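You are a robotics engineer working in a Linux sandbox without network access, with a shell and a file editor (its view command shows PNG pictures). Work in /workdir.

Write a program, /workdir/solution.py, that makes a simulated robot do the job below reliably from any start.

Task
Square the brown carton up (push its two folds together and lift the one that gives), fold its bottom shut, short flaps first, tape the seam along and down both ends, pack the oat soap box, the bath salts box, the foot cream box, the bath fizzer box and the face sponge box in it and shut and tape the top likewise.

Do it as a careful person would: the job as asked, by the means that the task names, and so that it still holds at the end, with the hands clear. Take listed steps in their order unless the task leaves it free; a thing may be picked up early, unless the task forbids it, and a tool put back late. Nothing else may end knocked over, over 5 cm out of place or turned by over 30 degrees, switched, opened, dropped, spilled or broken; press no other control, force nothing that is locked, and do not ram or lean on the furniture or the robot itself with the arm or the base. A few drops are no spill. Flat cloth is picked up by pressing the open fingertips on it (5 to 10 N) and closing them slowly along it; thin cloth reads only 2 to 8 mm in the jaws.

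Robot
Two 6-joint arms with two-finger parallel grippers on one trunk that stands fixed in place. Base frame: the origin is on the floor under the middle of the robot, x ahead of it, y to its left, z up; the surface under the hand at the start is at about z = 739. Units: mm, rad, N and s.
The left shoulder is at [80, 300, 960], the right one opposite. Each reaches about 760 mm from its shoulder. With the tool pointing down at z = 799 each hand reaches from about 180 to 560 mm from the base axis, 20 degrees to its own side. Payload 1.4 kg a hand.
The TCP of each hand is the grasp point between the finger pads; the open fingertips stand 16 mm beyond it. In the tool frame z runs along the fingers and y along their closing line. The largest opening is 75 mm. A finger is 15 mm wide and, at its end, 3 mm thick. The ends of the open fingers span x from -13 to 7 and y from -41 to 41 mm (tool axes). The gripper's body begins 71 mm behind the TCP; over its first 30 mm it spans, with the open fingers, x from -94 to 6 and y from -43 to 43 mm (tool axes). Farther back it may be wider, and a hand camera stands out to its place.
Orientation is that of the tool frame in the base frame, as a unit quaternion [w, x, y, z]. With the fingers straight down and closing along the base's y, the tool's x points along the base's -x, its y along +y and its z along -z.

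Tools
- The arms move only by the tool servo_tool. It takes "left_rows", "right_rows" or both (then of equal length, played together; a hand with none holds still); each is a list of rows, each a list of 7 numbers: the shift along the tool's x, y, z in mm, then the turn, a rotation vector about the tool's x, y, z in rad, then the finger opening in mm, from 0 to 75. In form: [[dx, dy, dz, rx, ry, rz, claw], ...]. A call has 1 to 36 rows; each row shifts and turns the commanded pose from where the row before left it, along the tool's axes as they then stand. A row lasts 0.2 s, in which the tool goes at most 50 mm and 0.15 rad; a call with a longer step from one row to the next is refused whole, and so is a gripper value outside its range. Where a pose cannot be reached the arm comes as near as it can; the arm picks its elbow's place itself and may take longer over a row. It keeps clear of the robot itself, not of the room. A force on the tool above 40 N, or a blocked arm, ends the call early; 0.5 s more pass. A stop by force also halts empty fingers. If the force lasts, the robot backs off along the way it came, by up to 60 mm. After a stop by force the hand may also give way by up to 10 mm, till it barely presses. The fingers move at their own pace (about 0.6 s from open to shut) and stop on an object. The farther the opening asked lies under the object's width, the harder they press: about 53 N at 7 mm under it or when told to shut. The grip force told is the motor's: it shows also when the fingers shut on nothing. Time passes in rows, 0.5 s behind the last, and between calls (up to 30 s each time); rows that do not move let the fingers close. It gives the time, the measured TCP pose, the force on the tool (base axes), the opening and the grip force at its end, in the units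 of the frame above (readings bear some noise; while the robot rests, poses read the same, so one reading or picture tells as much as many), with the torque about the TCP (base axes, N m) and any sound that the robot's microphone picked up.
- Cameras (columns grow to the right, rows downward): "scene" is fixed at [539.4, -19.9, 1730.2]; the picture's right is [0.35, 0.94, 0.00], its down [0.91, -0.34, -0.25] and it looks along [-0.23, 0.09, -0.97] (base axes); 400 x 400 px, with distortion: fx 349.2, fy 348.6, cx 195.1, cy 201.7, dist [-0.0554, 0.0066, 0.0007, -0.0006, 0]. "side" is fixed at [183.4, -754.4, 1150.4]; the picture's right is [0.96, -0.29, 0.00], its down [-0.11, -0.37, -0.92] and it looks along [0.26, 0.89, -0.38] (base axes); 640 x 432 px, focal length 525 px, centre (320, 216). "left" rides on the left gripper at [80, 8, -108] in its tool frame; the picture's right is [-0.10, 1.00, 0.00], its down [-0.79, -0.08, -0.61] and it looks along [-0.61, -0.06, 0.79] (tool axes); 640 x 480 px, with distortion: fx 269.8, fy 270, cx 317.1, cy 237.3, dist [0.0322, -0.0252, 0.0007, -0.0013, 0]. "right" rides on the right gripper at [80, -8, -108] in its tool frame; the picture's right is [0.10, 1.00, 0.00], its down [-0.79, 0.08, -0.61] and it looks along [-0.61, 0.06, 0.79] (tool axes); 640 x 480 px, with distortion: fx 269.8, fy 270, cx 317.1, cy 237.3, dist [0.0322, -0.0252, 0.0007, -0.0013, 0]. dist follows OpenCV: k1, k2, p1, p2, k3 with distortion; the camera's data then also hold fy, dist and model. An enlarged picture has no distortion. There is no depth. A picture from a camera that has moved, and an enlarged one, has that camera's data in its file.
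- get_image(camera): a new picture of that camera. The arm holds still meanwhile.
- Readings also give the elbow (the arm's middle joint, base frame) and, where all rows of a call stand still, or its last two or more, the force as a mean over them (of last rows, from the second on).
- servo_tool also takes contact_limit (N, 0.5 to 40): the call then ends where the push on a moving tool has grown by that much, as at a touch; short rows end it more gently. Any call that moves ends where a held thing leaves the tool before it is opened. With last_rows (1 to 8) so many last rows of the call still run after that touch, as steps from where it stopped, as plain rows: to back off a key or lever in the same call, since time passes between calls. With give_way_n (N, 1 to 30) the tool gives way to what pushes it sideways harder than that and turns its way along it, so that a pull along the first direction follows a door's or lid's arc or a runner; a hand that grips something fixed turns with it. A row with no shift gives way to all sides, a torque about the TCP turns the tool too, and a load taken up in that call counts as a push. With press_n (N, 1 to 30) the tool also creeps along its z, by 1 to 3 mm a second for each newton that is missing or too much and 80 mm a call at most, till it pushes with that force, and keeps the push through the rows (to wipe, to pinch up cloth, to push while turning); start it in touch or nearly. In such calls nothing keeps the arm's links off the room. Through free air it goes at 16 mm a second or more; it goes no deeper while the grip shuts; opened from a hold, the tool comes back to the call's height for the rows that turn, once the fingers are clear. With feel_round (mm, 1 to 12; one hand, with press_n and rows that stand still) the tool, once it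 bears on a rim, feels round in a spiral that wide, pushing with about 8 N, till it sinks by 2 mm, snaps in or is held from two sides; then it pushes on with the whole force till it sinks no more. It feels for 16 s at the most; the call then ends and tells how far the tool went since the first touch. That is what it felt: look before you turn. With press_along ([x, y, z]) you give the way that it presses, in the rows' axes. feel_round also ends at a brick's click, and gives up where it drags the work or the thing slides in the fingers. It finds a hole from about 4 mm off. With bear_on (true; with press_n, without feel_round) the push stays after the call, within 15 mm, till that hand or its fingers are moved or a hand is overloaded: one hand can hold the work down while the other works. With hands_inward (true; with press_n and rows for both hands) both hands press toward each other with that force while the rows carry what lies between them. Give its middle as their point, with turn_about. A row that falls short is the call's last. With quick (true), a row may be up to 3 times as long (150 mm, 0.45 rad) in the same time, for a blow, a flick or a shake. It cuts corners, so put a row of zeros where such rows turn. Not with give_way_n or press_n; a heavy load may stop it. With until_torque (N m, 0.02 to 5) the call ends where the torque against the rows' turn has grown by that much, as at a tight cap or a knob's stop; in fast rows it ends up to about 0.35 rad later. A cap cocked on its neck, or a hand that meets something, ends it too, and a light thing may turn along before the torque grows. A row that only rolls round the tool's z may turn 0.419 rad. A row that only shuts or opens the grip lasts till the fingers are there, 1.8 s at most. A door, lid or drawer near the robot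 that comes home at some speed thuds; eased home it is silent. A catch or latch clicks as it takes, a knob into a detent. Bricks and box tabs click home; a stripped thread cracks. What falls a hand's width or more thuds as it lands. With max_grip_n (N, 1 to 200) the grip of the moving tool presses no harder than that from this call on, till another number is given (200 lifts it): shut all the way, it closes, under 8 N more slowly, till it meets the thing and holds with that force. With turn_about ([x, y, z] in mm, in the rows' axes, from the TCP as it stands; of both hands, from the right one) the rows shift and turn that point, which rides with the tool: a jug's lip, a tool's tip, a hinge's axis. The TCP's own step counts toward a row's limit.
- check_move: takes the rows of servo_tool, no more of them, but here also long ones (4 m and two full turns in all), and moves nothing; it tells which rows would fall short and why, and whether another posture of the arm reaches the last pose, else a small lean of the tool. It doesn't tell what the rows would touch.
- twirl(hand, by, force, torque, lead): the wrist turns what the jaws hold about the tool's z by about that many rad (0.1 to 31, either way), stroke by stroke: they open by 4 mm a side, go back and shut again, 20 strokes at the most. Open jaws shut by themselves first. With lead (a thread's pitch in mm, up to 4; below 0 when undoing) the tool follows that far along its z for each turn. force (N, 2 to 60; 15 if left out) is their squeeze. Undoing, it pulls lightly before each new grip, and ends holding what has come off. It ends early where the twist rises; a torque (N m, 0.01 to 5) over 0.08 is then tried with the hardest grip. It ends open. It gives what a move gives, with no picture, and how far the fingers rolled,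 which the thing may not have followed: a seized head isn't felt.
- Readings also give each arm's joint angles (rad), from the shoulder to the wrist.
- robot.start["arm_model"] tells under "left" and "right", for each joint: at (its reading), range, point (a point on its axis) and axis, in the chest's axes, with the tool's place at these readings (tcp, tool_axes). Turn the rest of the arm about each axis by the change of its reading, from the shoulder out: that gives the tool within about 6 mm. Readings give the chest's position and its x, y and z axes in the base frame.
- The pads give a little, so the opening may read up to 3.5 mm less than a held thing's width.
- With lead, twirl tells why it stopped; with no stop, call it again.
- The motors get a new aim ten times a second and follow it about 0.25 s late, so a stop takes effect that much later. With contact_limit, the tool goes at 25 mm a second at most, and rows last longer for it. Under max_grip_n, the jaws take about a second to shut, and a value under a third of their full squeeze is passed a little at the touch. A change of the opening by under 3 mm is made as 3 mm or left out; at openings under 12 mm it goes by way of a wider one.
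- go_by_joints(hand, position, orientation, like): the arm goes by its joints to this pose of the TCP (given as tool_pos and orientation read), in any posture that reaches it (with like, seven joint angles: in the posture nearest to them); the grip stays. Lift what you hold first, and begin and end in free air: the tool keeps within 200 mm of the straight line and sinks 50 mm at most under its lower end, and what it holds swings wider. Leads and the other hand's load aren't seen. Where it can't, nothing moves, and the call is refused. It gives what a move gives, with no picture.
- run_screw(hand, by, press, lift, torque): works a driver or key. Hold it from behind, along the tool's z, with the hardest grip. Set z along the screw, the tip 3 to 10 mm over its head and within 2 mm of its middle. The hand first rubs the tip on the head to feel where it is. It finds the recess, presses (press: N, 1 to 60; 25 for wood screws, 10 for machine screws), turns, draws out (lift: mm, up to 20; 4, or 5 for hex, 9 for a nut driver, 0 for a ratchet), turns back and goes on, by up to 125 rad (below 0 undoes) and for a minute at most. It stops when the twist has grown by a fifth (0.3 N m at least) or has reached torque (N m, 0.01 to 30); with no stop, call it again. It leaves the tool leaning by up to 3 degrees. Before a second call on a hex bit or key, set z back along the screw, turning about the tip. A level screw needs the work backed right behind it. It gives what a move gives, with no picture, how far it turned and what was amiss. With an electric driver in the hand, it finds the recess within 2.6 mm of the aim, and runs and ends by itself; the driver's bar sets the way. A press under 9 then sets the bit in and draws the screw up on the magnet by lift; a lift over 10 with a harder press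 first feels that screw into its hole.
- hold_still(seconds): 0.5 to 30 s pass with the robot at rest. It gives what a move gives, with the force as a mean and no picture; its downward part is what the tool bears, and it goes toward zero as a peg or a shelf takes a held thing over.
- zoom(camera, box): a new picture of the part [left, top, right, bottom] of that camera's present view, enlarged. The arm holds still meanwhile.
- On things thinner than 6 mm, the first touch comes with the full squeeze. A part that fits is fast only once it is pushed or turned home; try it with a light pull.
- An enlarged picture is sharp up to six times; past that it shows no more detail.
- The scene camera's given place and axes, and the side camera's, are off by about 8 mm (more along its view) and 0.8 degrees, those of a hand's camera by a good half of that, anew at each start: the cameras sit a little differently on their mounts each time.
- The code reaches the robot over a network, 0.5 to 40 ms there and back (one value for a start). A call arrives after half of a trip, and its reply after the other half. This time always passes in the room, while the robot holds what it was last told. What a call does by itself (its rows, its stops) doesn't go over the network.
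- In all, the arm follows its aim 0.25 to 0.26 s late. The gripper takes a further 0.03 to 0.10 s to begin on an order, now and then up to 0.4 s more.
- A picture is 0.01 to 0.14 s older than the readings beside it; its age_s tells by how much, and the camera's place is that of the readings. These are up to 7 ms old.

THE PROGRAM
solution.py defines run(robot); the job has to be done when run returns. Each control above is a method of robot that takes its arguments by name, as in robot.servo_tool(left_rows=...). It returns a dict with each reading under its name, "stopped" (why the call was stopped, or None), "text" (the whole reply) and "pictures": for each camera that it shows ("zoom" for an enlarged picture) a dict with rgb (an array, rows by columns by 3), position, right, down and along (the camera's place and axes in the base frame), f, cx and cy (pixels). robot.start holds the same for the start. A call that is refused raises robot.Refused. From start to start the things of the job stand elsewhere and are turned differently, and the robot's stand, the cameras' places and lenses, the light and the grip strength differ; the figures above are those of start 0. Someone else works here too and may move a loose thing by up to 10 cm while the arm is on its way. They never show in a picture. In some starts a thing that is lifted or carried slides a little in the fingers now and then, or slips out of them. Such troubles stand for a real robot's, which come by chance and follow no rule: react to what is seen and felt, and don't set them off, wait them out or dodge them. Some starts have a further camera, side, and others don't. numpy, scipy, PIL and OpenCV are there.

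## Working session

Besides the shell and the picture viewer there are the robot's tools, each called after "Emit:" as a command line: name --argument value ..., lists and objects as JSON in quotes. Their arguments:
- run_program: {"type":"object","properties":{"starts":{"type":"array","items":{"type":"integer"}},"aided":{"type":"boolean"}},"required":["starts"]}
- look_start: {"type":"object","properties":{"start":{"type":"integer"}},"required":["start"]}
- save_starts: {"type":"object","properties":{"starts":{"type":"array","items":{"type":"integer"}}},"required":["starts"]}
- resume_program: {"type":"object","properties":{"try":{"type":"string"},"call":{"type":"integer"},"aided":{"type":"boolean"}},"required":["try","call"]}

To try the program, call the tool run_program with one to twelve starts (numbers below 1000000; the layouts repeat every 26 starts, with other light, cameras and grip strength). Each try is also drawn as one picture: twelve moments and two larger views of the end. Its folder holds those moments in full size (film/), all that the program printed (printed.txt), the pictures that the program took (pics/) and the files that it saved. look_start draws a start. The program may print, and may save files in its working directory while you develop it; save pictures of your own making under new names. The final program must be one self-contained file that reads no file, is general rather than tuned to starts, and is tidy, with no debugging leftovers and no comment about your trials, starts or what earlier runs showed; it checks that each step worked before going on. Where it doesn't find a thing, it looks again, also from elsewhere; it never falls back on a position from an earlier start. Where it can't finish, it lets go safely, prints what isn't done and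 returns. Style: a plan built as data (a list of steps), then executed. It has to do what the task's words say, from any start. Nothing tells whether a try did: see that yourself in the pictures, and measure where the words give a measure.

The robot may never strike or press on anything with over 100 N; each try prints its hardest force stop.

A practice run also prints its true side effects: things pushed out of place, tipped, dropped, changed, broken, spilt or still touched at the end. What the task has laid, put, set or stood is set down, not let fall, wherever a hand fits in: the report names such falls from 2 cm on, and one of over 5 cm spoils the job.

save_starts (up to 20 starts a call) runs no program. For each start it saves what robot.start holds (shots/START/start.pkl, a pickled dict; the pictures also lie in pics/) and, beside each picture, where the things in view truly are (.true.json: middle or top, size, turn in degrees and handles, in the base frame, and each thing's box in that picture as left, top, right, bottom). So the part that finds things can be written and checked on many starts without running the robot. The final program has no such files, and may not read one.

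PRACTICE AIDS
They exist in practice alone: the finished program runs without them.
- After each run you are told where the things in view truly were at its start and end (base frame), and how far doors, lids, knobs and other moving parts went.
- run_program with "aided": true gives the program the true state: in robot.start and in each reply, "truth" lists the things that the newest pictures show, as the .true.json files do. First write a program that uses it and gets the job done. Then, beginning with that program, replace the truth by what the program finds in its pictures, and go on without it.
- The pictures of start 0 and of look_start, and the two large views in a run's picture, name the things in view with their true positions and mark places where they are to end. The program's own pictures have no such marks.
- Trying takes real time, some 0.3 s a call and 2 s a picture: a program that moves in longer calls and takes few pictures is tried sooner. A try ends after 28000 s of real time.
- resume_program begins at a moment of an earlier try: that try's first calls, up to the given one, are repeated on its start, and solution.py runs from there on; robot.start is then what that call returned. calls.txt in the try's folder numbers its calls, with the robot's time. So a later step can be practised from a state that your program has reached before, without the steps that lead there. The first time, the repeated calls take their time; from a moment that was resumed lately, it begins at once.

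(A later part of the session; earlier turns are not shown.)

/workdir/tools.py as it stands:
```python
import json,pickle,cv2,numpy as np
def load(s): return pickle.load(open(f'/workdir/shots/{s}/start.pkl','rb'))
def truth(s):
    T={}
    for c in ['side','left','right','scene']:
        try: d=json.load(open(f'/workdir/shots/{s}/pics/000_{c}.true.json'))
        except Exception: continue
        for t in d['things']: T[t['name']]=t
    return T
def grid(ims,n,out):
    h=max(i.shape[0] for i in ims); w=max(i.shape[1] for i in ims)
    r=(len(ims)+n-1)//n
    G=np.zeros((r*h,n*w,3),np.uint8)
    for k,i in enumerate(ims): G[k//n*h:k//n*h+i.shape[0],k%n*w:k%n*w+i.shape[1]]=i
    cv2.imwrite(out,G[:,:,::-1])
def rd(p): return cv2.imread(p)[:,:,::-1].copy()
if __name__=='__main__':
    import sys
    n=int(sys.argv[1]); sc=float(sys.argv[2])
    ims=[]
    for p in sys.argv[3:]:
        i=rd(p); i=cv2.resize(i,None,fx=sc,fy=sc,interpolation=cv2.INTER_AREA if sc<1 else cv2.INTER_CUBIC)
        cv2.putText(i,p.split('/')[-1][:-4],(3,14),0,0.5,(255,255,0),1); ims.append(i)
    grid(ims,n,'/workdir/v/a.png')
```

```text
truly, at the start (base frame, mm): oat soap box middle [435.0, 366.0, 767.0], turned -66.0 degrees; brown carton inside top [376.0, 22.0, 823.0], turned -120.0 degrees; bath salts box middle [517.0, 404.0, 770.0], turned -61.0 degrees; foot cream box middle [520.0, 297.0, 767.0], turned -152.0 degrees; bath fizzer box middle [514.0, 205.0, 771.0], turned -158.0 degrees; face sponge box middle [594.0, 247.0, 766.0], turned -149.0 degrees; brown carton back bottom flap middle [263.0, -87.0, 755.0], turned to 0.0 degrees (shut 90.0, open 0.0); brown carton front bottom flap middle [337.0, 44.0, 746.0], turned to 0.0 degrees (shut 90.0, open 0.0); brown carton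 left bottom flap middle [358.0, 72.0, 752.0], turned to 0.0 degrees (shut 90.0, open 0.0); brown carton right bottom flap middle [249.0, -119.0, 749.0], turned to -0.0 degrees (shut 90.0, open 0.0); brown carton back wall middle [340.0, -130.0, 755.0], turned to 178.0 degrees (shut 90.0, open 0.0); brown carton left wall middle [432.0, 30.0, 752.0], turned to 2.0 degrees (shut 90.0, open 0.0); brown carton right wall middle [323.0, -161.0, 749.0], turned to 2.0 degrees (shut 90.0, open 0.0); brown carton back top flap middle [418.0, -174.0, 755.0], turned to 0.0 degrees (shut 90.0, open 0.0); brown carton front top flap middle [492.0, -44.0, 746.0], turned to 0.0 degrees (shut 90.0, open 0.0); brown carton left top flap middle [506.0, -11.0, 752.0], turned to 0.0 degrees (shut 90.0, open 0.0)
truly, at the end (base frame, mm): brown carton middle [428.0, -158.0, 797.0], turned 132.0 degrees; oat soap box middle [448.0, -139.0, 767.0], turned -48.0 degrees; brown carton inside top [485.0, -107.0, 752.0], turned 132.0 degrees; bath salts box middle [522.0, -73.0, 770.0], turned -48.0 degrees; foot cream box middle [485.0, -105.0, 767.0], turned -48.0 degrees; bath fizzer box middle [458.0, -132.0, 803.0], turned -139.0 degrees; face sponge box middle [514.0, -82.0, 804.0], turned 132.0 degrees; brown carton front top flap middle [456.0, -133.0, 847.0], turned to 90.3 degrees (shut 90.0, open 0.0); brown carton right top flap middle [436.0, -52.0, 843.0], turned to 90.1 degrees (shut 90.0, open 0.0); red tape gun middle [424.0, -443.0, 780.0], turned 0.0 degrees; brown carton left top flap middle [534.0, -162.0, 843.0], turned to 90.0 degrees (shut 90.0, open 0.0); tape tray middle [434.0, -446.0, 751.0], turned -93.0 degrees; brown carton back top flap middle [514.0, -82.0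, 847.0], turned to 90.3 degrees (shut 90.0, open 0.0); brown carton right wall middle [411.0, -24.0, 797.0], turned to 90.0 degrees (shut 90.0, open 0.0); gift tray middle [514.0, 310.0, 751.0], turned -154.0 degrees; brown carton left wall middle [560.0, -191.0, 797.0], turned to 90.0 degrees (shut 90.0, open 0.0)
truly, parts that move: brown carton back bottom flap turns from 90 (shut) to 0 (open) degrees: 0 at the start, -3 to 90.3 on the way, 90 at the end; brown carton front bottom flap turns from 90 (shut) to 0 (open) degrees: 0 at the start, 0 to 90.3 on the way, 90 at the end; brown carton left bottom flap turns from 90 (shut) to 0 (open) degrees: 0 at the start, 0 to 143.4 on the way, 89.7 at the end; brown carton right bottom flap turns from 90 (shut) to 0 (open) degrees: -0 at the start, -0.6 to 145.3 on the way, 89.7 at the end; brown carton back wall turns from 90 (shut) to 0 (open) degrees: 178 at the start, 45 to 178 on the way, 90 at the end; brown carton left wall turns from 90 (shut) to 0 (open) degrees: 2 at the start, 2 to 135 on the way, 90 at the end; brown carton right wall turns from 90 (shut) to 0 (open) degrees: 2 at the start, 2 to 135 on the way, 90 at the end; brown carton back top flap turns from 90 (shut) to 0 (open) degrees: 0 at the start, -1.6 to 90.3 on the way, 90.3 at the end

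start 216: the program ran to its end; ended at 1558 s after 849 calls; force stops 0; side effects: none; picture: runs/133_start216/film.png
truly, at the start (base frame, mm): brown carton middle [470.0, 48.0, 740.0], turned -81.0 degrees; oat soap box middle [322.0, 307.0, 761.0], turned -14.0 degrees; brown carton inside top [426.0, 41.0, 816.0], turned -81.0 degrees; bath salts box middle [343.0, 395.0, 764.0], turned -9.0 degrees; foot cream box middle [428.0, 331.0, 761.0], turned -100.0 degrees; bath fizzer box middle [496.0, 269.0, 765.0], turned -106.0 degrees; face sponge box middle [513.0, 357.0, 760.0], turned -97.0 degrees; brown carton front bottom flap middle [382.0, 34.0, 740.0], turned to 0.0 degrees (shut 90.0, open 0.0); brown carton left bottom flap middle [381.0, 70.0, 746.0], turned to 0.0 degrees (shut 90.0, open 0.0); brown carton back bottom flap middle [405.0, -114.0, 749.0], turned to 0.0 degrees (shut 90.0, open 0.0); brown carton left wall middle [465.0, 82.0, 746.0], turned to 2.0 degrees (shut 90.0, open 0.0); brown carton right bottom flap middle [414.0, -148.0, 742.0], turned to -0.0 degrees (shut 90.0, open 0.0); gift tray middle [414.0, 333.0, 744.0], turned -102.0 degrees; brown carton back wall middle [493.0, -101.0, 749.0], turned to 178.0 degrees (shut 90.0, open 0.0); brown carton right wall middle [498.0, -135.0, 742.0], turned to 2.0 degrees (shut 90.0, open 0.0); brown carton left top flap middle [549.0, 95.0, 746.0], turned to 0.0 degrees (shut 90.0, open 0.0)
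truly, at the end (base frame, mm): brown carton middle [563.0, 59.0, 790.0], turned -30.0 degrees; oat soap box middle [498.0, -48.0, 761.0], turned -30.0 degrees; brown carton inside top [525.0, -7.0, 746.0], turned -30.0 degrees; bath salts box middle [549.0, 37.0, 764.0], turned -30.0 degrees; foot cream box middle [526.0, -8.0, 761.0], turned -30.0 degrees; bath fizzer box middle [511.0, -33.0, 797.0], turned -119.0 degrees; face sponge box middle [545.0, 24.0, 798.0], turned -30.0 degrees; gift tray middle [414.0, 333.0, 744.0], turned -102.0 degrees; brown carton left wall middle [428.0, 49.0, 790.0], turned to 89.4 degrees (shut 90.0, open 0.0); brown carton left top flap middle [462.0, 30.0, 837.0], turned to 90.1 degrees (shut 90.0, open 0.0); red tape gun middle [526.0, -331.0, 774.0], turned 12.0 degrees; brown carton back wall middle [487.0, -74.0, 790.0], turned to 90.6 degrees (shut 90.0, open 0.0); brown carton back top flap middle [506.0, -41.0, 841.0], turned to 90.3 degrees (shut 90.0, open 0.0); tape tray middle [538.0, -331.0, 744.0], turned -81.0 degrees; brown carton front top flap middle [544.0, 26.0, 841.0], turned to 90.3 degrees (shut 90.0, open 0.0); brown carton left bottom flap middle [462.0, 30.0, 743.0], turned to 89.7 degrees (shut 90.0, open 0.0)
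truly, parts that move: brown carton front bottom flap turns from 90 (shut) to 0 (open) degrees: 0 at the start, 0 to 90.3 on the way, 90 at the end; brown carton left bottom flap turns from 90 (shut) to 0 (open) degrees: 0 at the start, -0.4 to 143 on the way, 89.7 at the end; brown carton back bottom flap turns from 90 (shut) to 0 (open) degrees: 0 at the start, -1.8 to 90.3 on the way, 90 at the end; brown carton left wall turns from 90 (shut) to 0 (open) degrees: 2 at the start, 2 to 135 on the way, 89.4 at the end; brown carton right bottom flap turns from 90 (shut) to 0 (open) degrees: -0 at the start, -0 to 145.5 on the way, 89.7 at the end; brown carton back wall turns from 90 (shut) to 0 (open) degrees: 178 at the start, 45 to 178 on the way, 90.6 at the end; brown carton right wall turns from 90 (shut) to 0 (open) degrees: 2 at the start, 2 to 135 on the way, 89.4 at the end; brown carton left top flap turns from 90 (shut) to 0 (open) degrees: 0 at the start, 0 to 146 on the way, 90.1 at the end

start 217: the program ran to its end; ended at 1833 s after 996 calls; force stops 0; side effects: none; picture: runs/133_start217/film.png
truly, at the start (base frame, mm): oat soap box middle [556.0, 3.0, 767.0], turned 43.0 degrees; brown carton inside top [468.0, -195.0, 822.0], turned -116.0 degrees; bath salts box middle [493.0, 68.0, 770.0], turned 48.0 degrees; foot cream box middle [593.0, 105.0, 767.0], turned -43.0 degrees; bath fizzer box middle [682.0, 129.0, 771.0], turned -49.0 degrees; face sponge box middle [617.0, 191.0, 766.0], turned -40.0 degrees; brown carton front bottom flap middle [428.0, -176.0, 745.0], turned to 0.0 degrees (shut 90.0, open 0.0); brown carton left bottom flap middle [447.0, -146.0, 752.0], turned to 0.0 degrees (shut 90.0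, open 0.0); brown carton back bottom flap middle [363.0, -311.0, 754.0], turned to 0.0 degrees (shut 90.0, open 0.0); brown carton right bottom flap middle [351.0, -344.0, 748.0], turned to -0.0 degrees (shut 90.0, open 0.0); brown carton left wall middle [524.0, -183.0, 752.0], turned to 2.0 degrees (shut 90.0, open 0.0); brown carton back wall middle [443.0, -349.0, 754.0], turned to 178.0 degrees (shut 90.0, open 0.0); brown carton right wall middle [428.0, -381.0, 748.0], turned to 2.0 degrees (shut 90.0, open 0.0); brown carton left top flap middle [600.0, -220.0, 752.0], turned to 0.0 degrees (shut 90.0, open 0.0); brown carton front top flap middle [588.0, -253.0, 745.0], turned to 0.0 degrees (shut 90.0, open 0.0); gift tray middle [583.0, 95.0, 750.0], turned -45.0 degrees
truly, at the end (base frame, mm): brown carton middle [509.0, -95.0, 796.0], turned -59.0 degrees; oat soap box middle [403.0, -163.0, 767.0], turned -59.0 degrees; brown carton inside top [443.0, -135.0, 751.0], turned -59.0 degrees; bath salts box middle [487.0, -111.0, 770.0], turned 121.0 degrees; foot cream box middle [445.0, -136.0, 767.0], turned 121.0 degrees; bath fizzer box middle [425.0, -149.0, 803.0], turned 30.0 degrees; face sponge box middle [477.0, -118.0, 804.0], turned 121.0 degrees; brown carton back top flap middle [411.0, -156.0, 847.0], turned to 90.1 degrees (shut 90.0, open 0.0); brown carton back wall middle [378.0, -176.0, 796.0], turned to 90.5 degrees (shut 90.0, open 0.0); brown carton right top flap middle [482.0, -199.0, 843.0], turned to 90.0 degrees (shut 90.0, open 0.0); brown carton left top flap middle [406.0, -72.0, 843.0], turned to 90.0 degrees (shut 90.0, open 0.0); brown carton front top flap middle [476.0, -115.0, 846.0], turned to 90.3 degrees (shut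 90.0, open 0.0); brown carton right wall middle [501.0, -231.0, 796.0], turned to 89.5 degrees (shut 90.0, open 0.0); brown carton back bottom flap middle [411.0, -156.0, 745.0], turned to 90.0 degrees (shut 90.0, open 0.0); brown carton left wall middle [386.0, -40.0, 796.0], turned to 89.5 degrees (shut 90.0, open 0.0); brown carton right bottom flap middle [482.0, -199.0, 749.0], turned to 89.7 degrees (shut 90.0, open 0.0)
truly, parts that move: brown carton front bottom flap turns from 90 (shut) to 0 (open) degrees: 0 at the start, 0 to 90.3 on the way, 90 at the end; brown carton left bottom flap turns from 90 (shut) to 0 (open) degrees: 0 at the start, 0 to 144.9 on the way, 89.7 at the end; brown carton back bottom flap turns from 90 (shut) to 0 (open) degrees: 0 at the start, -1.7 to 90.3 on the way, 90 at the end; brown carton right bottom flap turns from 90 (shut) to 0 (open) degrees: -0 at the start, -0 to 143.6 on the way, 89.7 at the end; brown carton left wall turns from 90 (shut) to 0 (open) degrees: 2 at the start, 2 to 135 on the way, 89.5 at the end; brown carton back wall turns from 90 (shut) to 0 (open) degrees: 178 at the start, 45 to 178 on the way, 90.5 at the end; brown carton right wall turns from 90 (shut) to 0 (open) degrees: 2 at the start, 2 to 135 on the way, 89.5 at the end; brown carton left top flap turns from 90 (shut) to 0 (open) degrees: 0 at the start, 0 to 143.1 on the way, 90 at the end
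tape the bottom seam along and down both ends: the tape gun has slipped from the fingers

start 218: the program ran to its end; ended at 1674 s after 914 calls; force stops 0; side effects: none; picture: runs/133_start218/film.png
truly, at the start (base frame, mm): brown carton middle [402.0, 141.0, 733.0], turned -28.0 degrees; oat soap box middle [367.0, 489.0, 754.0], turned 147.0 degrees; brown carton inside top [381.0, 102.0, 810.0], turned -28.0 degrees; bath salts box middle [319.0, 413.0, 757.0], turned 152.0 degrees; foot cream box middle [259.0, 502.0, 754.0], turned 61.0 degrees; bath fizzer box middle [215.0, 583.0, 758.0], turned 55.0 degrees; face sponge box middle [170.0, 505.0, 753.0], turned 64.0 degrees; brown carton left bottom flap middle [331.0, 82.0, 740.0], turned to 0.0 degrees (shut 90.0, open 0.0); brown carton front bottom flap middle [360.0, 63.0, 733.0], turned to 0.0 degrees (shut 90.0, open 0.0); brown carton left wall middle [371.0, 158.0, 740.0], turned to 2.0 degrees (shut 90.0, open 0.0); gift tray middle [271.0, 495.0, 738.0], turned 59.0 degrees; brown carton back bottom flap middle [493.0, -8.0, 742.0], turned to 0.0 degrees (shut 90.0, open 0.0); brown carton right bottom flap middle [525.0, -21.0, 736.0], turned to -0.0 degrees (shut 90.0, open 0.0); brown carton back wall middle [534.0, 71.0, 742.0], turned to 178.0 degrees (shut 90.0, open 0.0); brown carton left top flap middle [410.0, 233.0, 740.0], turned to 0.0 degrees (shut 90.0, open 0.0); brown carton front top flap middle [443.0, 220.0, 733.0], turned to 0.0 degrees (shut 90.0, open 0.0)
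truly, at the end (base frame, mm): brown carton middle [502.0, -25.0, 784.0], turned 155.0 degrees; oat soap box middle [510.0, 2.0, 754.0], turned 155.0 degrees; brown carton inside top [534.0, 44.0, 739.0], turned 155.0 degrees; bath salts box middle [552.0, 91.0, 757.0], turned 155.0 degrees; foot cream box middle [531.0, 46.0, 755.0], turned -24.0 degrees; bath fizzer box middle [517.0, 19.0, 790.0], turned -24.0 degrees; face sponge box middle [544.0, 81.0, 791.0], turned -115.0 degrees; gift tray middle [271.0, 495.0, 738.0], turned 59.0 degrees; brown carton right top flap middle [466.0, 77.0, 831.0], turned to 90.0 degrees (shut 90.0, open 0.0); brown carton right wall middle [431.0, 92.0, 784.0], turned to 88.6 degrees (shut 90.0, open 0.0); brown carton back top flap middle [547.0, 81.0, 834.0], turned to 90.3 degrees (shut 90.0, open 0.0); brown carton right bottom flap middle [466.0, 77.0, 737.0], turned to 89.7 degrees (shut 90.0, open 0.0); brown carton front top flap middle [518.0, 9.0, 834.0], turned to 90.3 degrees (shut 90.0, open 0.0); brown carton back wall middle [563.0, 116.0, 784.0], turned to 91.4 degrees (shut 90.0, open 0.0)
truly, parts that move: brown carton left bottom flap turns from 90 (shut) to 0 (open) degrees: 0 at the start, 0 to 143.1 on the way, 89.7 at the end; brown carton front bottom flap turns from 90 (shut) to 0 (open) degrees: 0 at the start, -0.2 to 90.3 on the way, 90 at the end; brown carton left wall turns from 90 (shut) to 0 (open) degrees: 2 at the start, 2 to 135 on the way, 88.6 at the end; brown carton back bottom flap turns from 90 (shut) to 0 (open) degrees: 0 at the start, -2 to 90.3 on the way, 90 at the end; brown carton right bottom flap turns from 90 (shut) to 0 (open) degrees: -0 at the start, -0 to 145.9 on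 the way, 89.7 at the end; brown carton back wall turns from 90 (shut) to 0 (open) degrees: 178 at the start, 45 to 178 on the way, 91.4 at the end; brown carton left top flap turns from 90 (shut) to 0 (open) degrees: 0 at the start, 0 to 144.3 on the way, 90 at the end; brown carton front top flap turns from 90 (shut) to 0 (open) degrees: 0 at the start, -1.5 to 90.3 on the way, 90.3 at the end

start 219: the program ran to its end; ended at 3052 s after 1805 calls; force stops 0; side effects: none; picture: runs/133_start219/film.png
truly, at the start (base frame, mm): brown carton middle [415.0, -155.0, 737.0], turned -114.0 degrees; oat soap box middle [727.0, 118.0, 758.0], turned 104.0 degrees; brown carton inside top [374.0, -138.0, 813.0], turned -114.0 degrees; bath salts box middle [640.0, 95.0, 761.0], turned 109.0 degrees; foot cream box middle [657.0, 201.0, 758.0], turned 18.0 degrees; bath fizzer box middle [679.0, 290.0, 762.0], turned 12.0 degrees; face sponge box middle [593.0, 264.0, 757.0], turned 21.0 degrees; brown carton left bottom flap middle [351.0, -89.0, 743.0], turned to 0.0 degrees (shut 90.0, open 0.0); brown carton front bottom flap middle [334.0, -120.0, 737.0], turned to 0.0 degrees (shut 90.0, open 0.0); brown carton left wall middle [429.0, -123.0, 743.0], turned to 2.0 degrees (shut 90.0, open 0.0); brown carton back bottom flap middle [273.0, -257.0, 746.0], turned to 0.0 degrees (shut 90.0, open 0.0); brown carton back wall middle [355.0, -293.0, 746.0], turned to 178.0 degrees (shut 90.0, open 0.0); brown carton right bottom flap middle [263.0, -291.0, 739.0], turned to -0.0 degrees (shut 90.0, open 0.0); brown carton left top flap middle [507.0, -158.0, 743.0], turned to 0.0 degrees (shut 90.0, open 0.0); brown carton front top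 flap middle [496.0, -191.0, 737.0], turned to 0.0 degrees (shut 90.0, open 0.0); brown carton right wall middle [340.0, -325.0, 739.0], turned to 2.0 degrees (shut 90.0, open 0.0)
truly, at the end (base frame, mm): brown carton middle [541.0, -46.0, 787.0], turned -51.0 degrees; oat soap box middle [442.0, -123.0, 758.0], turned 129.0 degrees; brown carton inside top [482.0, -95.0, 743.0], turned -51.0 degrees; bath salts box middle [518.0, -60.0, 761.0], turned 129.0 degrees; foot cream box middle [479.0, -93.0, 758.0], turned -51.0 degrees; bath fizzer box middle [458.0, -112.0, 794.0], turned -139.0 degrees; face sponge box middle [507.0, -69.0, 795.0], turned -49.0 degrees; brown carton back top flap middle [452.0, -119.0, 838.0], turned to 90.2 degrees (shut 90.0, open 0.0); brown carton back wall middle [423.0, -144.0, 787.0], turned to 90.1 degrees (shut 90.0, open 0.0); brown carton left top flap middle [435.0, -38.0, 834.0], turned to 90.0 degrees (shut 90.0, open 0.0); brown carton right top flap middle [529.0, -152.0, 834.0], turned to 90.0 degrees (shut 90.0, open 0.0); brown carton front top flap middle [512.0, -70.0, 838.0], turned to 90.3 degrees (shut 90.0, open 0.0); brown carton back bottom flap middle [452.0, -119.0, 737.0], turned to 90.0 degrees (shut 90.0, open 0.0); brown carton left wall middle [411.0, -8.0, 787.0], turned to 89.9 degrees (shut 90.0, open 0.0); brown carton right wall middle [553.0, -181.0, 787.0], turned to 89.9 degrees (shut 90.0, open 0.0); brown carton left bottom flap middle [435.0, -38.0, 740.0], turned to 89.7 degrees (shut 90.0, open 0.0)
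truly, parts that move: brown carton left bottom flap turns from 90 (shut) to 0 (open) degrees: 0 at the start, 0 to 144.6 on the way, 89.7 at the end; brown carton front bottom flap turns from 90 (shut) to 0 (open) degrees: 0 at the start, -0.5 to 90.3 on the way, 90 at the end; brown carton left wall turns from 90 (shut) to 0 (open) degrees: 2 at the start, 2 to 135 on the way, 89.9 at the end; brown carton back bottom flap turns from 90 (shut) to 0 (open) degrees: 0 at the start, -1.6 to 90.3 on the way, 90 at the end; brown carton back wall turns from 90 (shut) to 0 (open) degrees: 178 at the start, 45 to 178 on the way, 90.1 at the end; brown carton right bottom flap turns from 90 (shut) to 0 (open) degrees: -0 at the start, -0 to 143.5 on the way, 89.7 at the end; brown carton left top flap turns from 90 (shut) to 0 (open) degrees: 0 at the start, -0.6 to 146 on the way, 90 at the end; brown carton front top flap turns from 90 (shut) to 0 (open) degrees: 0 at the start, -1.7 to 90.3 on the way, 90.3 at the end
tape the top seam along and down both ends: the tape is missing in 2 places
tape the top seam along and down both ends: the tape is missing in 2 places
tape the top seam along and down both ends: the tape is missing in 2 places
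tape the top seam along and down both ends: the tape is missing in 2 places
tape the top seam along and down both ends: the tape is missing in 2 places
tape the top seam along and down both ends: the tape is missing in 2 places
tape the top seam along and down both ends: the tape is missing in 2 places
tape the top seam along and down both ends: the tape is missing in 2 places
tape the top seam along and down both ends: the tape is missing in 2 places
Not done: tape the top seam along and down both ends; put the tape gun back

start 220: the program ran to its end; ended at 1715 s after 867 calls; force stops 0; side effects: none; picture: runs/133_start220/film.png
truly, at the start (base frame, mm): brown carton middle [422.0, -18.0, 741.0], turned -105.0 degrees; oat soap box middle [442.0, 204.0, 762.0], turned 86.0 degrees; brown carton inside top [379.0, -7.0, 818.0], turned -105.0 degrees; bath salts box middle [352.0, 209.0, 765.0], turned 91.0 degrees; foot cream box middle [401.0, 304.0, 762.0], turned 0.0 degrees; bath fizzer box middle [449.0, 383.0, 766.0], turned -6.0 degrees; face sponge box middle [359.0, 384.0, 761.0], turned 3.0 degrees; gift tray middle [400.0, 290.0, 746.0], turned -2.0 degrees; brown carton front bottom flap middle [336.0, 5.0, 741.0], turned to 0.0 degrees (shut 90.0, open 0.0); brown carton left bottom flap middle [349.0, 38.0, 748.0], turned to 0.0 degrees (shut 90.0, open 0.0); brown carton back bottom flap middle [298.0, -140.0, 750.0], turned to 0.0 degrees (shut 90.0, open 0.0); brown carton left wall middle [431.0, 16.0, 748.0], turned to 2.0 degrees (shut 90.0, open 0.0); brown carton right bottom flap middle [292.0, -175.0, 744.0], turned to -0.0 degrees (shut 90.0, open 0.0); brown carton back wall middle [383.0, -163.0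, 750.0], turned to 178.0 degrees (shut 90.0, open 0.0); brown carton right wall middle [374.0, -197.0, 744.0], turned to 2.0 degrees (shut 90.0, open 0.0); brown carton left top flap middle [513.0, -6.0, 748.0], turned to 0.0 degrees (shut 90.0, open 0.0)
truly, at the end (base frame, mm): brown carton middle [527.0, -48.0, 792.0], turned -52.0 degrees; oat soap box middle [426.0, -123.0, 761.0], turned 128.0 degrees; brown carton inside top [467.0, -95.0, 747.0], turned -52.0 degrees; bath salts box middle [505.0, -64.0, 765.0], turned -52.0 degrees; foot cream box middle [465.0, -94.0, 762.0], turned -52.0 degrees; bath fizzer box middle [442.0, -112.0, 798.0], turned 38.0 degrees; face sponge box middle [494.0, -73.0, 799.0], turned -52.0 degrees; brown carton back top flap middle [437.0, -120.0, 842.0], turned to 90.2 degrees (shut 90.0, open 0.0); gift tray middle [400.0, 290.0, 746.0], turned -2.0 degrees; brown carton back wall middle [407.0, -144.0, 792.0], turned to 90.7 degrees (shut 90.0, open 0.0); brown carton right top flap middle [512.0, -154.0, 838.0], turned to 90.1 degrees (shut 90.0, open 0.0); brown carton left top flap middle [422.0, -38.0, 838.0], turned to 90.1 degrees (shut 90.0, open 0.0); red tape gun middle [460.0, -396.0, 775.0], turned -8.0 degrees; brown carton front top flap middle [497.0, -72.0, 842.0], turned to 90.3 degrees (shut 90.0, open 0.0); brown carton back bottom flap middle [437.0, -120.0, 741.0], turned to 90.0 degrees (shut 90.0, open 0.0); tape tray middle [473.0, -399.0, 746.0], turned -101.0 degrees
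truly, parts that move: brown carton front bottom flap turns from 90 (shut) to 0 (open) degrees: 0 at the start, -0.3 to 90.3 on the way, 90 at the end; brown carton left bottom flap turns from 90 (shut) to 0 (open) degrees: 0 at the start, 0 to 145.5 on the way, 89.7 at the end; brown carton back bottom flap turns from 90 (shut) to 0 (open) degrees: 0 at the start, -1.7 to 90.3 on the way, 90 at the end; brown carton left wall turns from 90 (shut) to 0 (open) degrees: 2 at the start, 2 to 135 on the way, 89.3 at the end; brown carton right bottom flap turns from 90 (shut) to 0 (open) degrees: -0 at the start, -1.1 to 143.5 on the way, 89.7 at the end; brown carton back wall turns from 90 (shut) to 0 (open) degrees: 178 at the start, 45 to 178 on the way, 90.7 at the end; brown carton right wall turns from 90 (shut) to 0 (open) degrees: 2 at the start, 2 to 135 on the way, 89.3 at the end; brown carton left top flap turns from 90 (shut) to 0 (open) degrees: 0 at the start, -0.3 to 146.3 on the way, 90.1 at the end

start 221: the program ran to its end; ended at 1700 s after 864 calls; force stops 0; side effects: none; picture: runs/133_start221/film.png
truly, at the start (base frame, mm): brown carton middle [474.0, 43.0, 737.0], turned -93.0 degrees; oat soap box middle [369.0, 291.0, 758.0], turned 28.0 degrees; brown carton inside top [430.0, 45.0, 814.0], turned -93.0 degrees; bath salts box middle [325.0, 370.0, 761.0], turned 33.0 degrees; foot cream box middle [432.0, 380.0, 758.0], turned -58.0 degrees; bath fizzer box middle [524.0, 380.0, 762.0], turned -64.0 degrees; face sponge box middle [477.0, 457.0, 757.0], turned -55.0 degrees; brown carton front bottom flap middle [385.0, 47.0, 737.0], turned to 0.0 degrees (shut 90.0, open 0.0); brown carton back bottom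 flap middle [378.0, -102.0, 746.0], turned to 0.0 degrees (shut 90.0, open 0.0); brown carton left bottom flap middle [391.0, 82.0, 744.0], turned to 0.0 degrees (shut 90.0, open 0.0); brown carton right bottom flap middle [380.0, -138.0, 740.0], turned to -0.0 degrees (shut 90.0, open 0.0); gift tray middle [419.0, 373.0, 742.0], turned -60.0 degrees; brown carton back wall middle [467.0, -107.0, 746.0], turned to 178.0 degrees (shut 90.0, open 0.0); brown carton left wall middle [476.0, 78.0, 744.0], turned to 2.0 degrees (shut 90.0, open 0.0); brown carton right wall middle [465.0, -142.0, 740.0], turned to 2.0 degrees (shut 90.0, open 0.0); brown carton front top flap middle [563.0, 39.0, 737.0], turned to 0.0 degrees (shut 90.0, open 0.0)
truly, at the end (base frame, mm): brown carton middle [572.0, 2.0, 788.0], turned -39.0 degrees; oat soap box middle [493.0, -96.0, 758.0], turned -39.0 degrees; brown carton inside top [524.0, -58.0, 743.0], turned -39.0 degrees; bath salts box middle [556.0, -19.0, 761.0], turned -39.0 degrees; foot cream box middle [524.0, -58.0, 759.0], turned -39.0 degrees; bath fizzer box middle [503.0, -88.0, 794.0], turned -39.0 degrees; face sponge box middle [549.0, -30.0, 795.0], turned -39.0 degrees; gift tray middle [419.0, 373.0, 742.0], turned -60.0 degrees; brown carton back top flap middle [501.0, -89.0, 838.0], turned to 90.3 degrees (shut 90.0, open 0.0); brown carton back wall middle [477.0, -119.0, 788.0], turned to 90.7 degrees (shut 90.0, open 0.0); brown carton left top flap middle [468.0, -12.0, 835.0], turned to 90.0 degrees (shut 90.0, open 0.0); brown carton left wall middle [438.0, 12.0, 788.0], turned to 89.3 degrees (shut 90.0, open 0.0); brown carton right top flap middle [582.0, -105.0, 835.0], turned to 90.0 degrees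 (shut 90.0, open 0.0); brown carton back bottom flap middle [501.0, -89.0, 737.0], turned to 90.0 degrees (shut 90.0, open 0.0)
truly, parts that move: brown carton front bottom flap turns from 90 (shut) to 0 (open) degrees: 0 at the start, -0.9 to 90.3 on the way, 90 at the end; brown carton back bottom flap turns from 90 (shut) to 0 (open) degrees: 0 at the start, -2.1 to 90.3 on the way, 90 at the end; brown carton left bottom flap turns from 90 (shut) to 0 (open) degrees: 0 at the start, 0 to 143.4 on the way, 89.7 at the end; brown carton right bottom flap turns from 90 (shut) to 0 (open) degrees: -0 at the start, -0.3 to 145.9 on the way, 89.7 at the end; brown carton back wall turns from 90 (shut) to 0 (open) degrees: 178 at the start, 45 to 178 on the way, 90.7 at the end; brown carton left wall turns from 90 (shut) to 0 (open) degrees: 2 at the start, 2 to 135 on the way, 89.3 at the end; brown carton right wall turns from 90 (shut) to 0 (open) degrees: 2 at the start, 2 to 135 on the way, 89.3 at the end; brown carton front top flap turns from 90 (shut) to 0 (open) degrees: 0 at the start, -1.6 to 90.3 on the way, 90.3 at the end

start 222: the program ran to its end; ended at 2014 s after 1026 calls; force stops 0; side effects: none; picture: runs/133_start222/film.png
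truly, at the start (base frame, mm): brown carton middle [392.0, -91.0, 746.0], turned -93.0 degrees; oat soap box middle [350.0, 125.0, 767.0], turned 14.0 degrees; brown carton inside top [347.0, -88.0, 822.0], turned -93.0 degrees; bath salts box middle [326.0, 212.0, 770.0], turned 19.0 degrees; foot cream box middle [432.0, 196.0, 767.0], turned -72.0 degrees; bath fizzer box middle [522.0, 174.0, 771.0], turned -78.0 degrees; face sponge box middle [494.0, 260.0, 766.0], turned -69.0 degrees; brown carton left bottom flap middle [309.0, -51.0, 752.0], turned to 0.0 degrees (shut 90.0, open 0.0); brown carton front bottom flap middle [303.0, -86.0, 746.0], turned to 0.0 degrees (shut 90.0, open 0.0); brown carton left wall middle [394.0, -56.0, 752.0], turned to 2.0 degrees (shut 90.0, open 0.0); brown carton back bottom flap middle [295.0, -236.0, 755.0], turned to 0.0 degrees (shut 90.0, open 0.0); gift tray middle [419.0, 192.0, 750.0], turned -74.0 degrees; brown carton back wall middle [383.0, -241.0, 755.0], turned to 178.0 degrees (shut 90.0, open 0.0); brown carton left top flap middle [479.0, -61.0, 752.0], turned to 0.0 degrees (shut 90.0, open 0.0); brown carton front top flap middle [481.0, -96.0, 746.0], turned to 0.0 degrees (shut 90.0, open 0.0); brown carton right bottom flap middle [296.0, -271.0, 748.0], turned to -0.0 degrees (shut 90.0, open 0.0)
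truly, at the end (base frame, mm): brown carton middle [531.0, -67.0, 796.0], turned -51.0 degrees; oat soap box middle [432.0, -144.0, 767.0], turned 129.0 degrees; brown carton inside top [472.0, -115.0, 752.0], turned -51.0 degrees; bath salts box middle [510.0, -83.0, 770.0], turned -51.0 degrees; foot cream box middle [471.0, -114.0, 767.0], turned 129.0 degrees; bath fizzer box middle [449.0, -134.0, 803.0], turned -52.0 degrees; face sponge box middle [498.0, -92.0, 804.0], turned -51.0 degrees; brown carton back top flap middle [441.0, -139.0, 847.0], turned to 90.3 degrees (shut 90.0, open 0.0); brown carton back wall middle [411.0, -163.0, 796.0], turned to 89.4 degrees (shut 90.0, open 0.0); brown carton left top flap middle [424.0, -58.0, 843.0], turned to 90.0 degrees (shut 90.0, open 0.0); red tape gun middle [371.0, -473.0, 780.0], turned -1.0 degrees; brown carton right top flap middle [518.0, -172.0, 843.0], turned to 90.0 degrees (shut 90.0, open 0.0); gift tray middle [418.0, 192.0, 750.0], turned -74.0 degrees; tape tray middle [380.0, -476.0, 750.0], turned -93.0 degrees; brown carton front top flap middle [502.0, -91.0, 847.0], turned to 90.3 degrees (shut 90.0, open 0.0); brown carton back bottom flap middle [441.0, -139.0, 746.0], turned to 90.0 degrees (shut 90.0, open 0.0)
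truly, parts that move: brown carton left bottom flap turns from 90 (shut) to 0 (open) degrees: 0 at the start, 0 to 144.5 on the way, 89.7 at the end; brown carton front bottom flap turns from 90 (shut) to 0 (open) degrees: 0 at the start, 0 to 90.3 on the way, 90 at the end; brown carton left wall turns from 90 (shut) to 0 (open) degrees: 2 at the start, 2 to 135 on the way, 90.6 at the end; brown carton back bottom flap turns from 90 (shut) to 0 (open) degrees: 0 at the start, -2.6 to 90.3 on the way, 90 at the end; brown carton back wall turns from 90 (shut) to 0 (open) degrees: 178 at the start, 45 to 178 on the way, 89.4 at the end; brown carton left top flap turns from 90 (shut) to 0 (open) degrees: 0 at the start, 0 to 142.9 on the way, 90 at the end; brown carton front top flap turns from 90 (shut) to 0 (open) degrees: 0 at the start, -1.8 to 90.3 on the way, 90.3 at the end; brown carton right bottom flap turns from 90 (shut) to 0 (open) degrees: -0 at the start, -0 to 143.7 on the way, 89.7 at the end
slide it to the other wall: something is in the way in the carton
slide it to the other wall: something is in the way in the carton
slide it to the other wall: something is in the way in the carton
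slide it to the other wall: the gap between the boxes is too narrow

start 223: the program ran to its end; ended at 1932 s after 1049 calls; force stops 0; side effects: none; picture: runs/133_start223/film.png
truly, at the start (base frame, mm): brown carton middle [437.0, -17.0, 738.0], turned -82.0 degrees; oat soap box middle [320.0, 331.0, 759.0], turned -66.0 degrees; brown carton inside top [393.0, -23.0, 815.0], turned -82.0 degrees; bath salts box middle [402.0, 368.0, 762.0], turned -61.0 degrees; foot cream box middle [403.0, 261.0, 759.0], turned -152.0 degrees; bath fizzer box middle [397.0, 169.0, 763.0], turned -158.0 degrees; face sponge box middle [477.0, 210.0, 758.0], turned -149.0 degrees; gift tray middle [397.0, 274.0, 743.0], turned -154.0 degrees; brown carton left bottom flap middle [349.0, 7.0, 744.0], turned to 0.0 degrees (shut 90.0, open 0.0); brown carton front bottom flap middle [349.0, -29.0, 738.0], turned to 0.0 degrees (shut 90.0, open 0.0); brown carton back bottom flap middle [369.0, -177.0, 747.0], turned to 0.0 degrees (shut 90.0, open 0.0); brown carton left wall middle [433.0, 18.0, 744.0], turned to 2.0 degrees (shut 90.0, open 0.0); brown carton right bottom flap middle [378.0, -212.0, 740.0], turned to -0.0 degrees (shut 90.0, open 0.0); brown carton back wall middle [457.0, -165.0, 747.0], turned to 178.0 degrees (shut 90.0, open 0.0); brown carton right wall middle [462.0, -200.0, 740.0], turned to 2.0 degrees (shut 90.0, open 0.0); brown carton left top flap middle [517.0, 29.0, 744.0], turned to 0.0 degrees (shut 90.0, open 0.0)
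truly, at the end (base frame, mm): brown carton middle [528.0, -64.0, 788.0], turned -56.0 degrees; oat soap box middle [424.0, -135.0, 759.0], turned -56.0 degrees; brown carton inside top [464.0, -107.0, 744.0], turned -56.0 degrees; bath salts box middle [506.0, -82.0, 762.0], turned -56.0 degrees; foot cream box middle [468.0, -110.0, 759.0], turned 123.0 degrees; bath fizzer box middle [441.0, -126.0, 795.0], turned 125.0 degrees; face sponge box middle [495.0, -87.0, 796.0], turned 125.0 degrees; brown carton back top flap middle [433.0, -131.0, 839.0], turned to 90.3 degrees (shut 90.0, open 0.0); brown carton back wall middle [402.0, -152.0, 788.0], turned to 91.0 degrees (shut 90.0, open 0.0); gift tray middle [397.0, 274.0, 743.0], turned -154.0 degrees; brown carton right top flap middle [506.0, -170.0, 835.0], turned to 90.1 degrees (shut 90.0, open 0.0); brown carton left top flap middle [424.0, -47.0, 835.0], turned to 90.0 degrees (shut 90.0, open 0.0); brown carton front top flap middle [496.0, -86.0, 839.0], turned to 90.3 degrees (shut 90.0, open 0.0); brown carton back bottom flap middle [433.0, -131.0, 738.0], turned to 90.0 degrees (shut 90.0, open 0.0); brown carton right wall middle [527.0, -201.0, 788.0], turned to 89.0 degrees (shut 90.0, open 0.0); red tape gun middle [469.0, -424.0, 772.0], turned 11.0 degrees
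truly, parts that move: brown carton left bottom flap turns from 90 (shut) to 0 (open) degrees: 0 at the start, -0.1 to 144.8 on the way, 89.7 at the end; brown carton front bottom flap turns from 90 (shut) to 0 (open) degrees: 0 at the start, -1 to 90.3 on the way, 90 at the end; brown carton back bottom flap turns from 90 (shut) to 0 (open) degrees: 0 at the start, -4.3 to 90.3 on the way, 90 at the end; brown carton left wall turns from 90 (shut) to 0 (open) degrees: 2 at the start, 2 to 135 on the way, 89 at the end; brown carton right bottom flap turns from 90 (shut) to 0 (open) degrees: -0 at the start, -0 to 143.7 on the way, 89.7 at the end; brown carton back wall turns from 90 (shut) to 0 (open) degrees: 178 at the start, 45 to 178 on the way, 91 at the end; brown carton right wall turns from 90 (shut) to 0 (open) degrees: 2 at the start, 2 to 135 on the way, 89 at the end; brown carton left top flap turns from 90 (shut) to 0 (open) degrees: 0 at the start, -0.8 to 145.9 on the way, 90 at the end
tape the bottom seam along and down both ends: the tape does not stick
tape the bottom seam along and down both ends: the tape is missing in 2 places
```

```bash
cd /workdir && for s in 214 219 223; do echo == $s; ls runs/133_start$s/pics | grep png | tail -40 | tr '\n' ' '; echo; ls runs/133_start$s/pics | grep png | wc -l; done; tail -40 runs/133_start219/calls.txt | cut -c1-220
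```

```text
== 214
748_left.png 752_left.png 763_left.png 782_zoom.png 783_left.png 784_right.png 795_zoom.png 796_left.png 797_right.png 810_zoom.png 811_left.png 812_right.png 822_zoom.png 823_left.png 824_right.png 843_zoom.png 844_left.png 845_right.png 865_zoom.png 866_left.png 867_right.png 879_zoom.png 880_left.png 881_right.png 890_zoom.png 891_left.png 892_right.png 905_zoom.png 906_left.png 907_right.png 917_zoom.png 918_left.png 919_right.png 923_right.png 927_right.png 934_right.png 944_right.png 959_right.png 979_right.png 993_right.png 
231
== 219
757_left.png 762_left.png 767_left.png 775_left.png 776_zoom.png 779_left.png 782_left.png 786_left.png 790_left.png 800_left.png 812_zoom.png 813_left.png 814_right.png 825_zoom.png 826_left.png 827_right.png 839_zoom.png 840_left.png 841_right.png 867_zoom.png 868_left.png 869_right.png 883_zoom.png 884_left.png 885_right.png 897_zoom.png 898_left.png 899_right.png 912_zoom.png 913_left.png 914_right.png 924_zoom.png 925_left.png 926_right.png 930_right.png 935_right.png 942_right.png 952_right.png 966_right.png 986_right.png 
364
== 223
793_left.png 796_left.png 800_left.png 804_left.png 814_left.png 819_left.png 822_left.png 827_left.png 831_left.png 841_left.png 847_left.png 850_left.png 854_left.png 859_left.png 869_left.png 882_zoom.png 883_left.png 884_right.png 894_zoom.png 895_left.png 896_right.png 906_zoom.png 907_left.png 908_right.png 930_zoom.png 931_left.png 932_right.png 946_zoom.png 947_left.png 948_right.png 961_zoom.png 962_left.png 963_right.png 976_zoom.png 977_left.png 978_right.png 990_zoom.png 991_left.png 992_right.png 996_right.png 
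209
1764 2994.8 s servo_tool
1765 2995.8 s servo_tool
1766 2996.9 s servo_tool
1767 2998.1 s servo_tool
1768 2998.1 s get_image
1769 3000.1 s servo_tool
1770 3001.6 s servo_tool
1771 3002.8 s servo_tool
1772 3003.9 s servo_tool
1773 3005.2 s servo_tool
1774 3006.4 s servo_tool
1775 3007.5 s servo_tool
1776 3008.7 s servo_tool
1777 3010.6 s servo_tool
1778 3011.7 s servo_tool
1779 3014.1 s servo_tool
1780 3016.3 s servo_tool
1781 3018.2 s servo_tool
1782 3021.6 s servo_tool
1783 3024.7 s servo_tool
1784 3024.7 s get_image
1785 3026.1 s servo_tool
1786 3027.2 s servo_tool
1787 3028.2 s servo_tool
1788 3029.9 s servo_tool
1789 3032.1 s servo_tool
1790 3033.2 s servo_tool
1791 3034.6 s servo_tool
1792 3034.6 s get_image
1793 3034.6 s zoom
1794 3037.5 s servo_tool
1795 3040.9 s servo_tool
1796 3040.9 s zoom
1797 3040.9 s get_image
1798 3041.0 s get_image
1799 3044.8 s servo_tool
1800 3044.8 s get_image
1801 3045.7 s servo_tool
1802 3049.1 s servo_tool
1803 3052.3 s servo_tool
```

View /workdir/runs/133_start219/film.png

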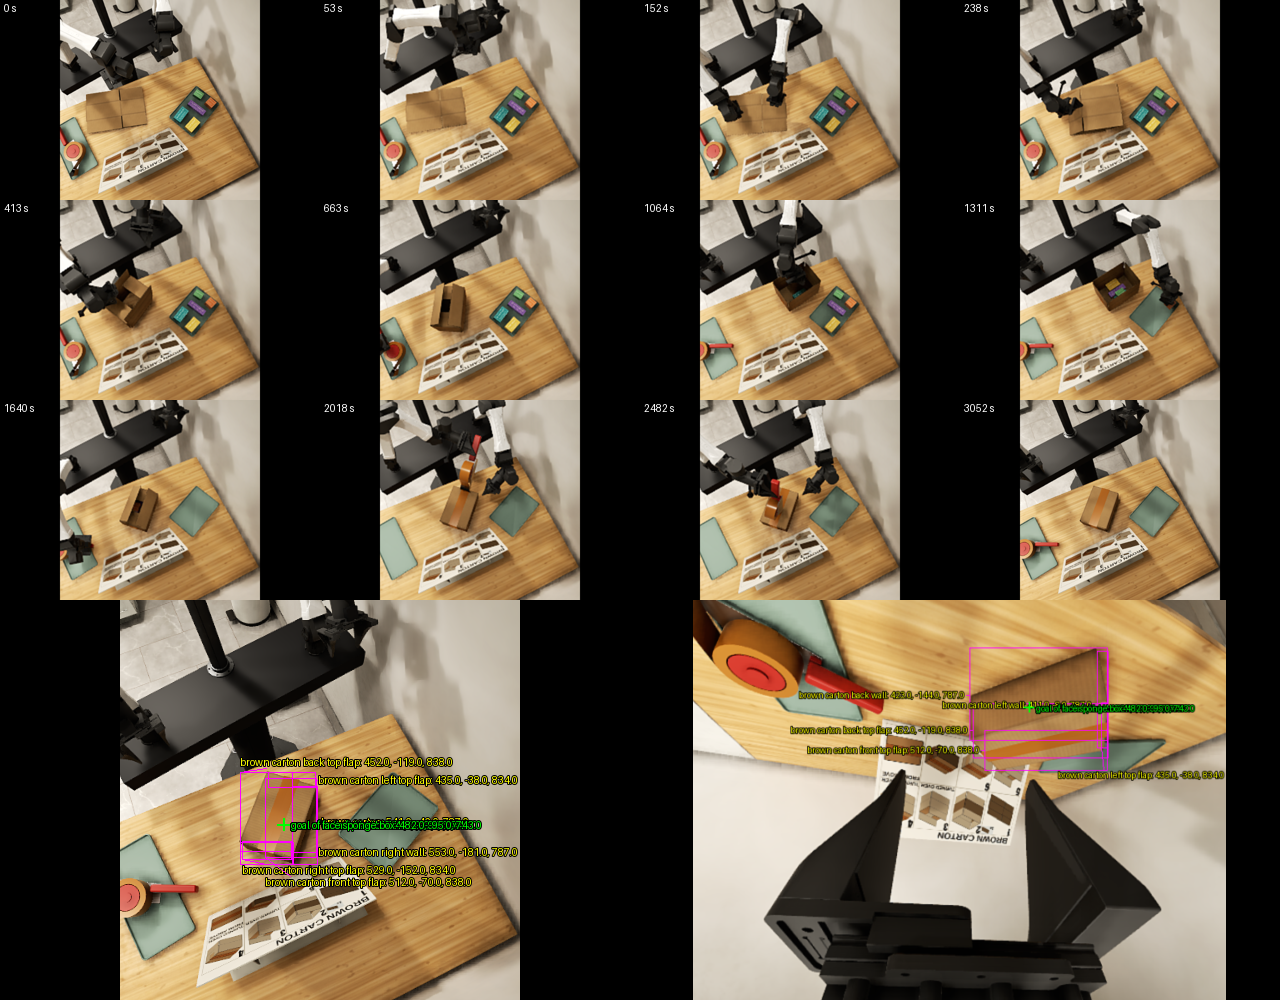

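```bash
cd /workdir && for s in 214 219 223; do echo == $s; ls runs/133_start$s/pics | grep png | sort -n | tail -42 | tr '\n' ' '; echo; done; ls runs/133_start223/pics | grep png | sort -n | head -110 | tr '\n' ' '
```

```text
== 214
917_zoom.png 918_left.png 919_right.png 923_right.png 927_right.png 934_right.png 944_right.png 959_right.png 979_right.png 993_right.png 1002_right.png 1003_zoom.png 1006_zoom.png 1007_left.png 1008_right.png 1010_right.png 1016_zoom.png 1017_left.png 1018_right.png 1021_zoom.png 1022_left.png 1023_right.png 1026_right.png 1028_right.png 1032_right.png 1038_right.png 1048_right.png 1062_right.png 1082_right.png 1096_right.png 1104_right.png 1105_zoom.png 1108_zoom.png 1109_left.png 1110_right.png 1112_right.png 1116_right.png 1118_right.png 1122_right.png 1127_right.png 1135_right.png 1136_zoom.png 
== 219
1651_right.png 1653_right.png 1660_zoom.png 1661_left.png 1662_right.png 1666_zoom.png 1667_left.png 1668_right.png 1673_right.png 1675_right.png 1679_right.png 1685_right.png 1695_right.png 1711_right.png 1731_right.png 1747_right.png 1755_right.png 1756_zoom.png 1759_zoom.png 1760_left.png 1761_right.png 1763_right.png 1769_zoom.png 1770_left.png 1771_right.png 1776_zoom.png 1777_left.png 1778_right.png 1782_right.png 1784_right.png 1788_right.png 1795_right.png 1805_right.png 1818_right.png 1838_right.png 1854_right.png 1862_right.png 1863_zoom.png 1866_zoom.png 1867_left.png 1868_right.png 1870_right.png 
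== 223
883_left.png 884_right.png 894_zoom.png 895_left.png 896_right.png 906_zoom.png 907_left.png 908_right.png 930_zoom.png 931_left.png 932_right.png 946_zoom.png 947_left.png 948_right.png 961_zoom.png 962_left.png 963_right.png 976_zoom.png 977_left.png 978_right.png 990_zoom.png 991_left.png 992_right.png 996_right.png 1000_right.png 1007_right.png 1017_right.png 1031_right.png 1051_right.png 1067_right.png 1076_right.png 1077_zoom.png 1080_zoom.png 1081_left.png 1082_right.png 1084_right.png 1088_right.png 1090_right.png 1094_right.png 1097_right.png 1105_right.png 1106_zoom.png 
000_left.png 000_right.png 000_scene.png 000_side.png 007_zoom.png 008_zoom.png 009_zoom.png 013_left.png 016_left.png 020_left.png 023_left.png 025_left.png 028_left.png 030_left.png 034_left.png 037_right.png 040_right.png 044_right.png 046_right.png 049_right.png 051_right.png 054_right.png 056_right.png 059_right.png 061_right.png 062_zoom.png 065_zoom.png 066_left.png 084_zoom.png 085_left.png 086_right.png 104_zoom.png 105_left.png 106_right.png 132_zoom.png 133_left.png 134_right.png 147_zoom.png 148_left.png 149_right.png 163_zoom.png 164_left.png 165_right.png 178_zoom.png 179_left.png 180_right.png 191_zoom.png 192_left.png 193_right.png 212_zoom.png 213_left.png 214_right.png 226_zoom.png 227_left.png 228_right.png 239_zoom.png 240_left.png 241_right.png 252_zoom.png 253_left.png 254_right.png 265_zoom.png 266_left.png 267_right.png 271_right.png 273_right.png 277_right.png 281_right.png 289_right.png 290_zoom.png 294_right.png 296_right.png 300_right.png 307_right.png 317_right.png 333_right.png 353_right.png 363_right.png 372_right.png 388_right.png 396_right.png 397_zoom.png 401_zoom.png 402_left.png 403_right.png 408_zoom.png 409_left.png 410_right.png 428_zoom.png 429_left.png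 430_right.png 434_right.png 436_right.png 440_right.png 447_right.png 458_right.png 473_right.png 494_right.png 509_right.png 517_right.png 518_zoom.png 522_zoom.png 523_left.png 524_right.png 526_right.png 532_zoom.png 533_left.png 534_right.png 537_zoom.png 538_left.png 
```

```bash
cd /workdir && ls runs/133_start219/pics | grep png | sort -n | awk -F_ '$1>990 && $1<1140' | tr '\n' ' '; echo; ls runs/133_start223/pics | grep png | sort -n | awk -F_ '$1>520 && $1<680' | tr '\n' ' '; python3 tools.py 2 1 runs/133_start219/pics/1870_right.png runs/133_start214/pics/1010_right.png runs/133_start214/pics/1112_right.png runs/133_start223/pics/526_right.png
```

```text
1004_right.png 1012_right.png 1013_zoom.png 1016_zoom.png 1017_left.png 1018_right.png 1020_right.png 1027_zoom.png 1028_left.png 1029_right.png 1032_zoom.png 1033_left.png 1034_right.png 1037_right.png 1039_right.png 1043_right.png 1050_right.png 1061_right.png 1074_right.png 1094_right.png 1109_right.png 1117_right.png 1118_zoom.png 1121_zoom.png 1122_left.png 1123_right.png 1126_right.png 1132_zoom.png 1133_left.png 1134_right.png 1137_zoom.png 1138_left.png 1139_right.png 
522_zoom.png 523_left.png 524_right.png 526_right.png 532_zoom.png 533_left.png 534_right.png 537_zoom.png 538_left.png 539_right.png 543_right.png 545_right.png 550_right.png 557_right.png 567_right.png 581_right.png 602_right.png 618_right.png 627_right.png 628_zoom.png 631_zoom.png 632_left.png 633_right.png 635_right.png 656_zoom.png 657_left.png 658_right.png 676_zoom.png 677_left.png 678_right.png 
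```

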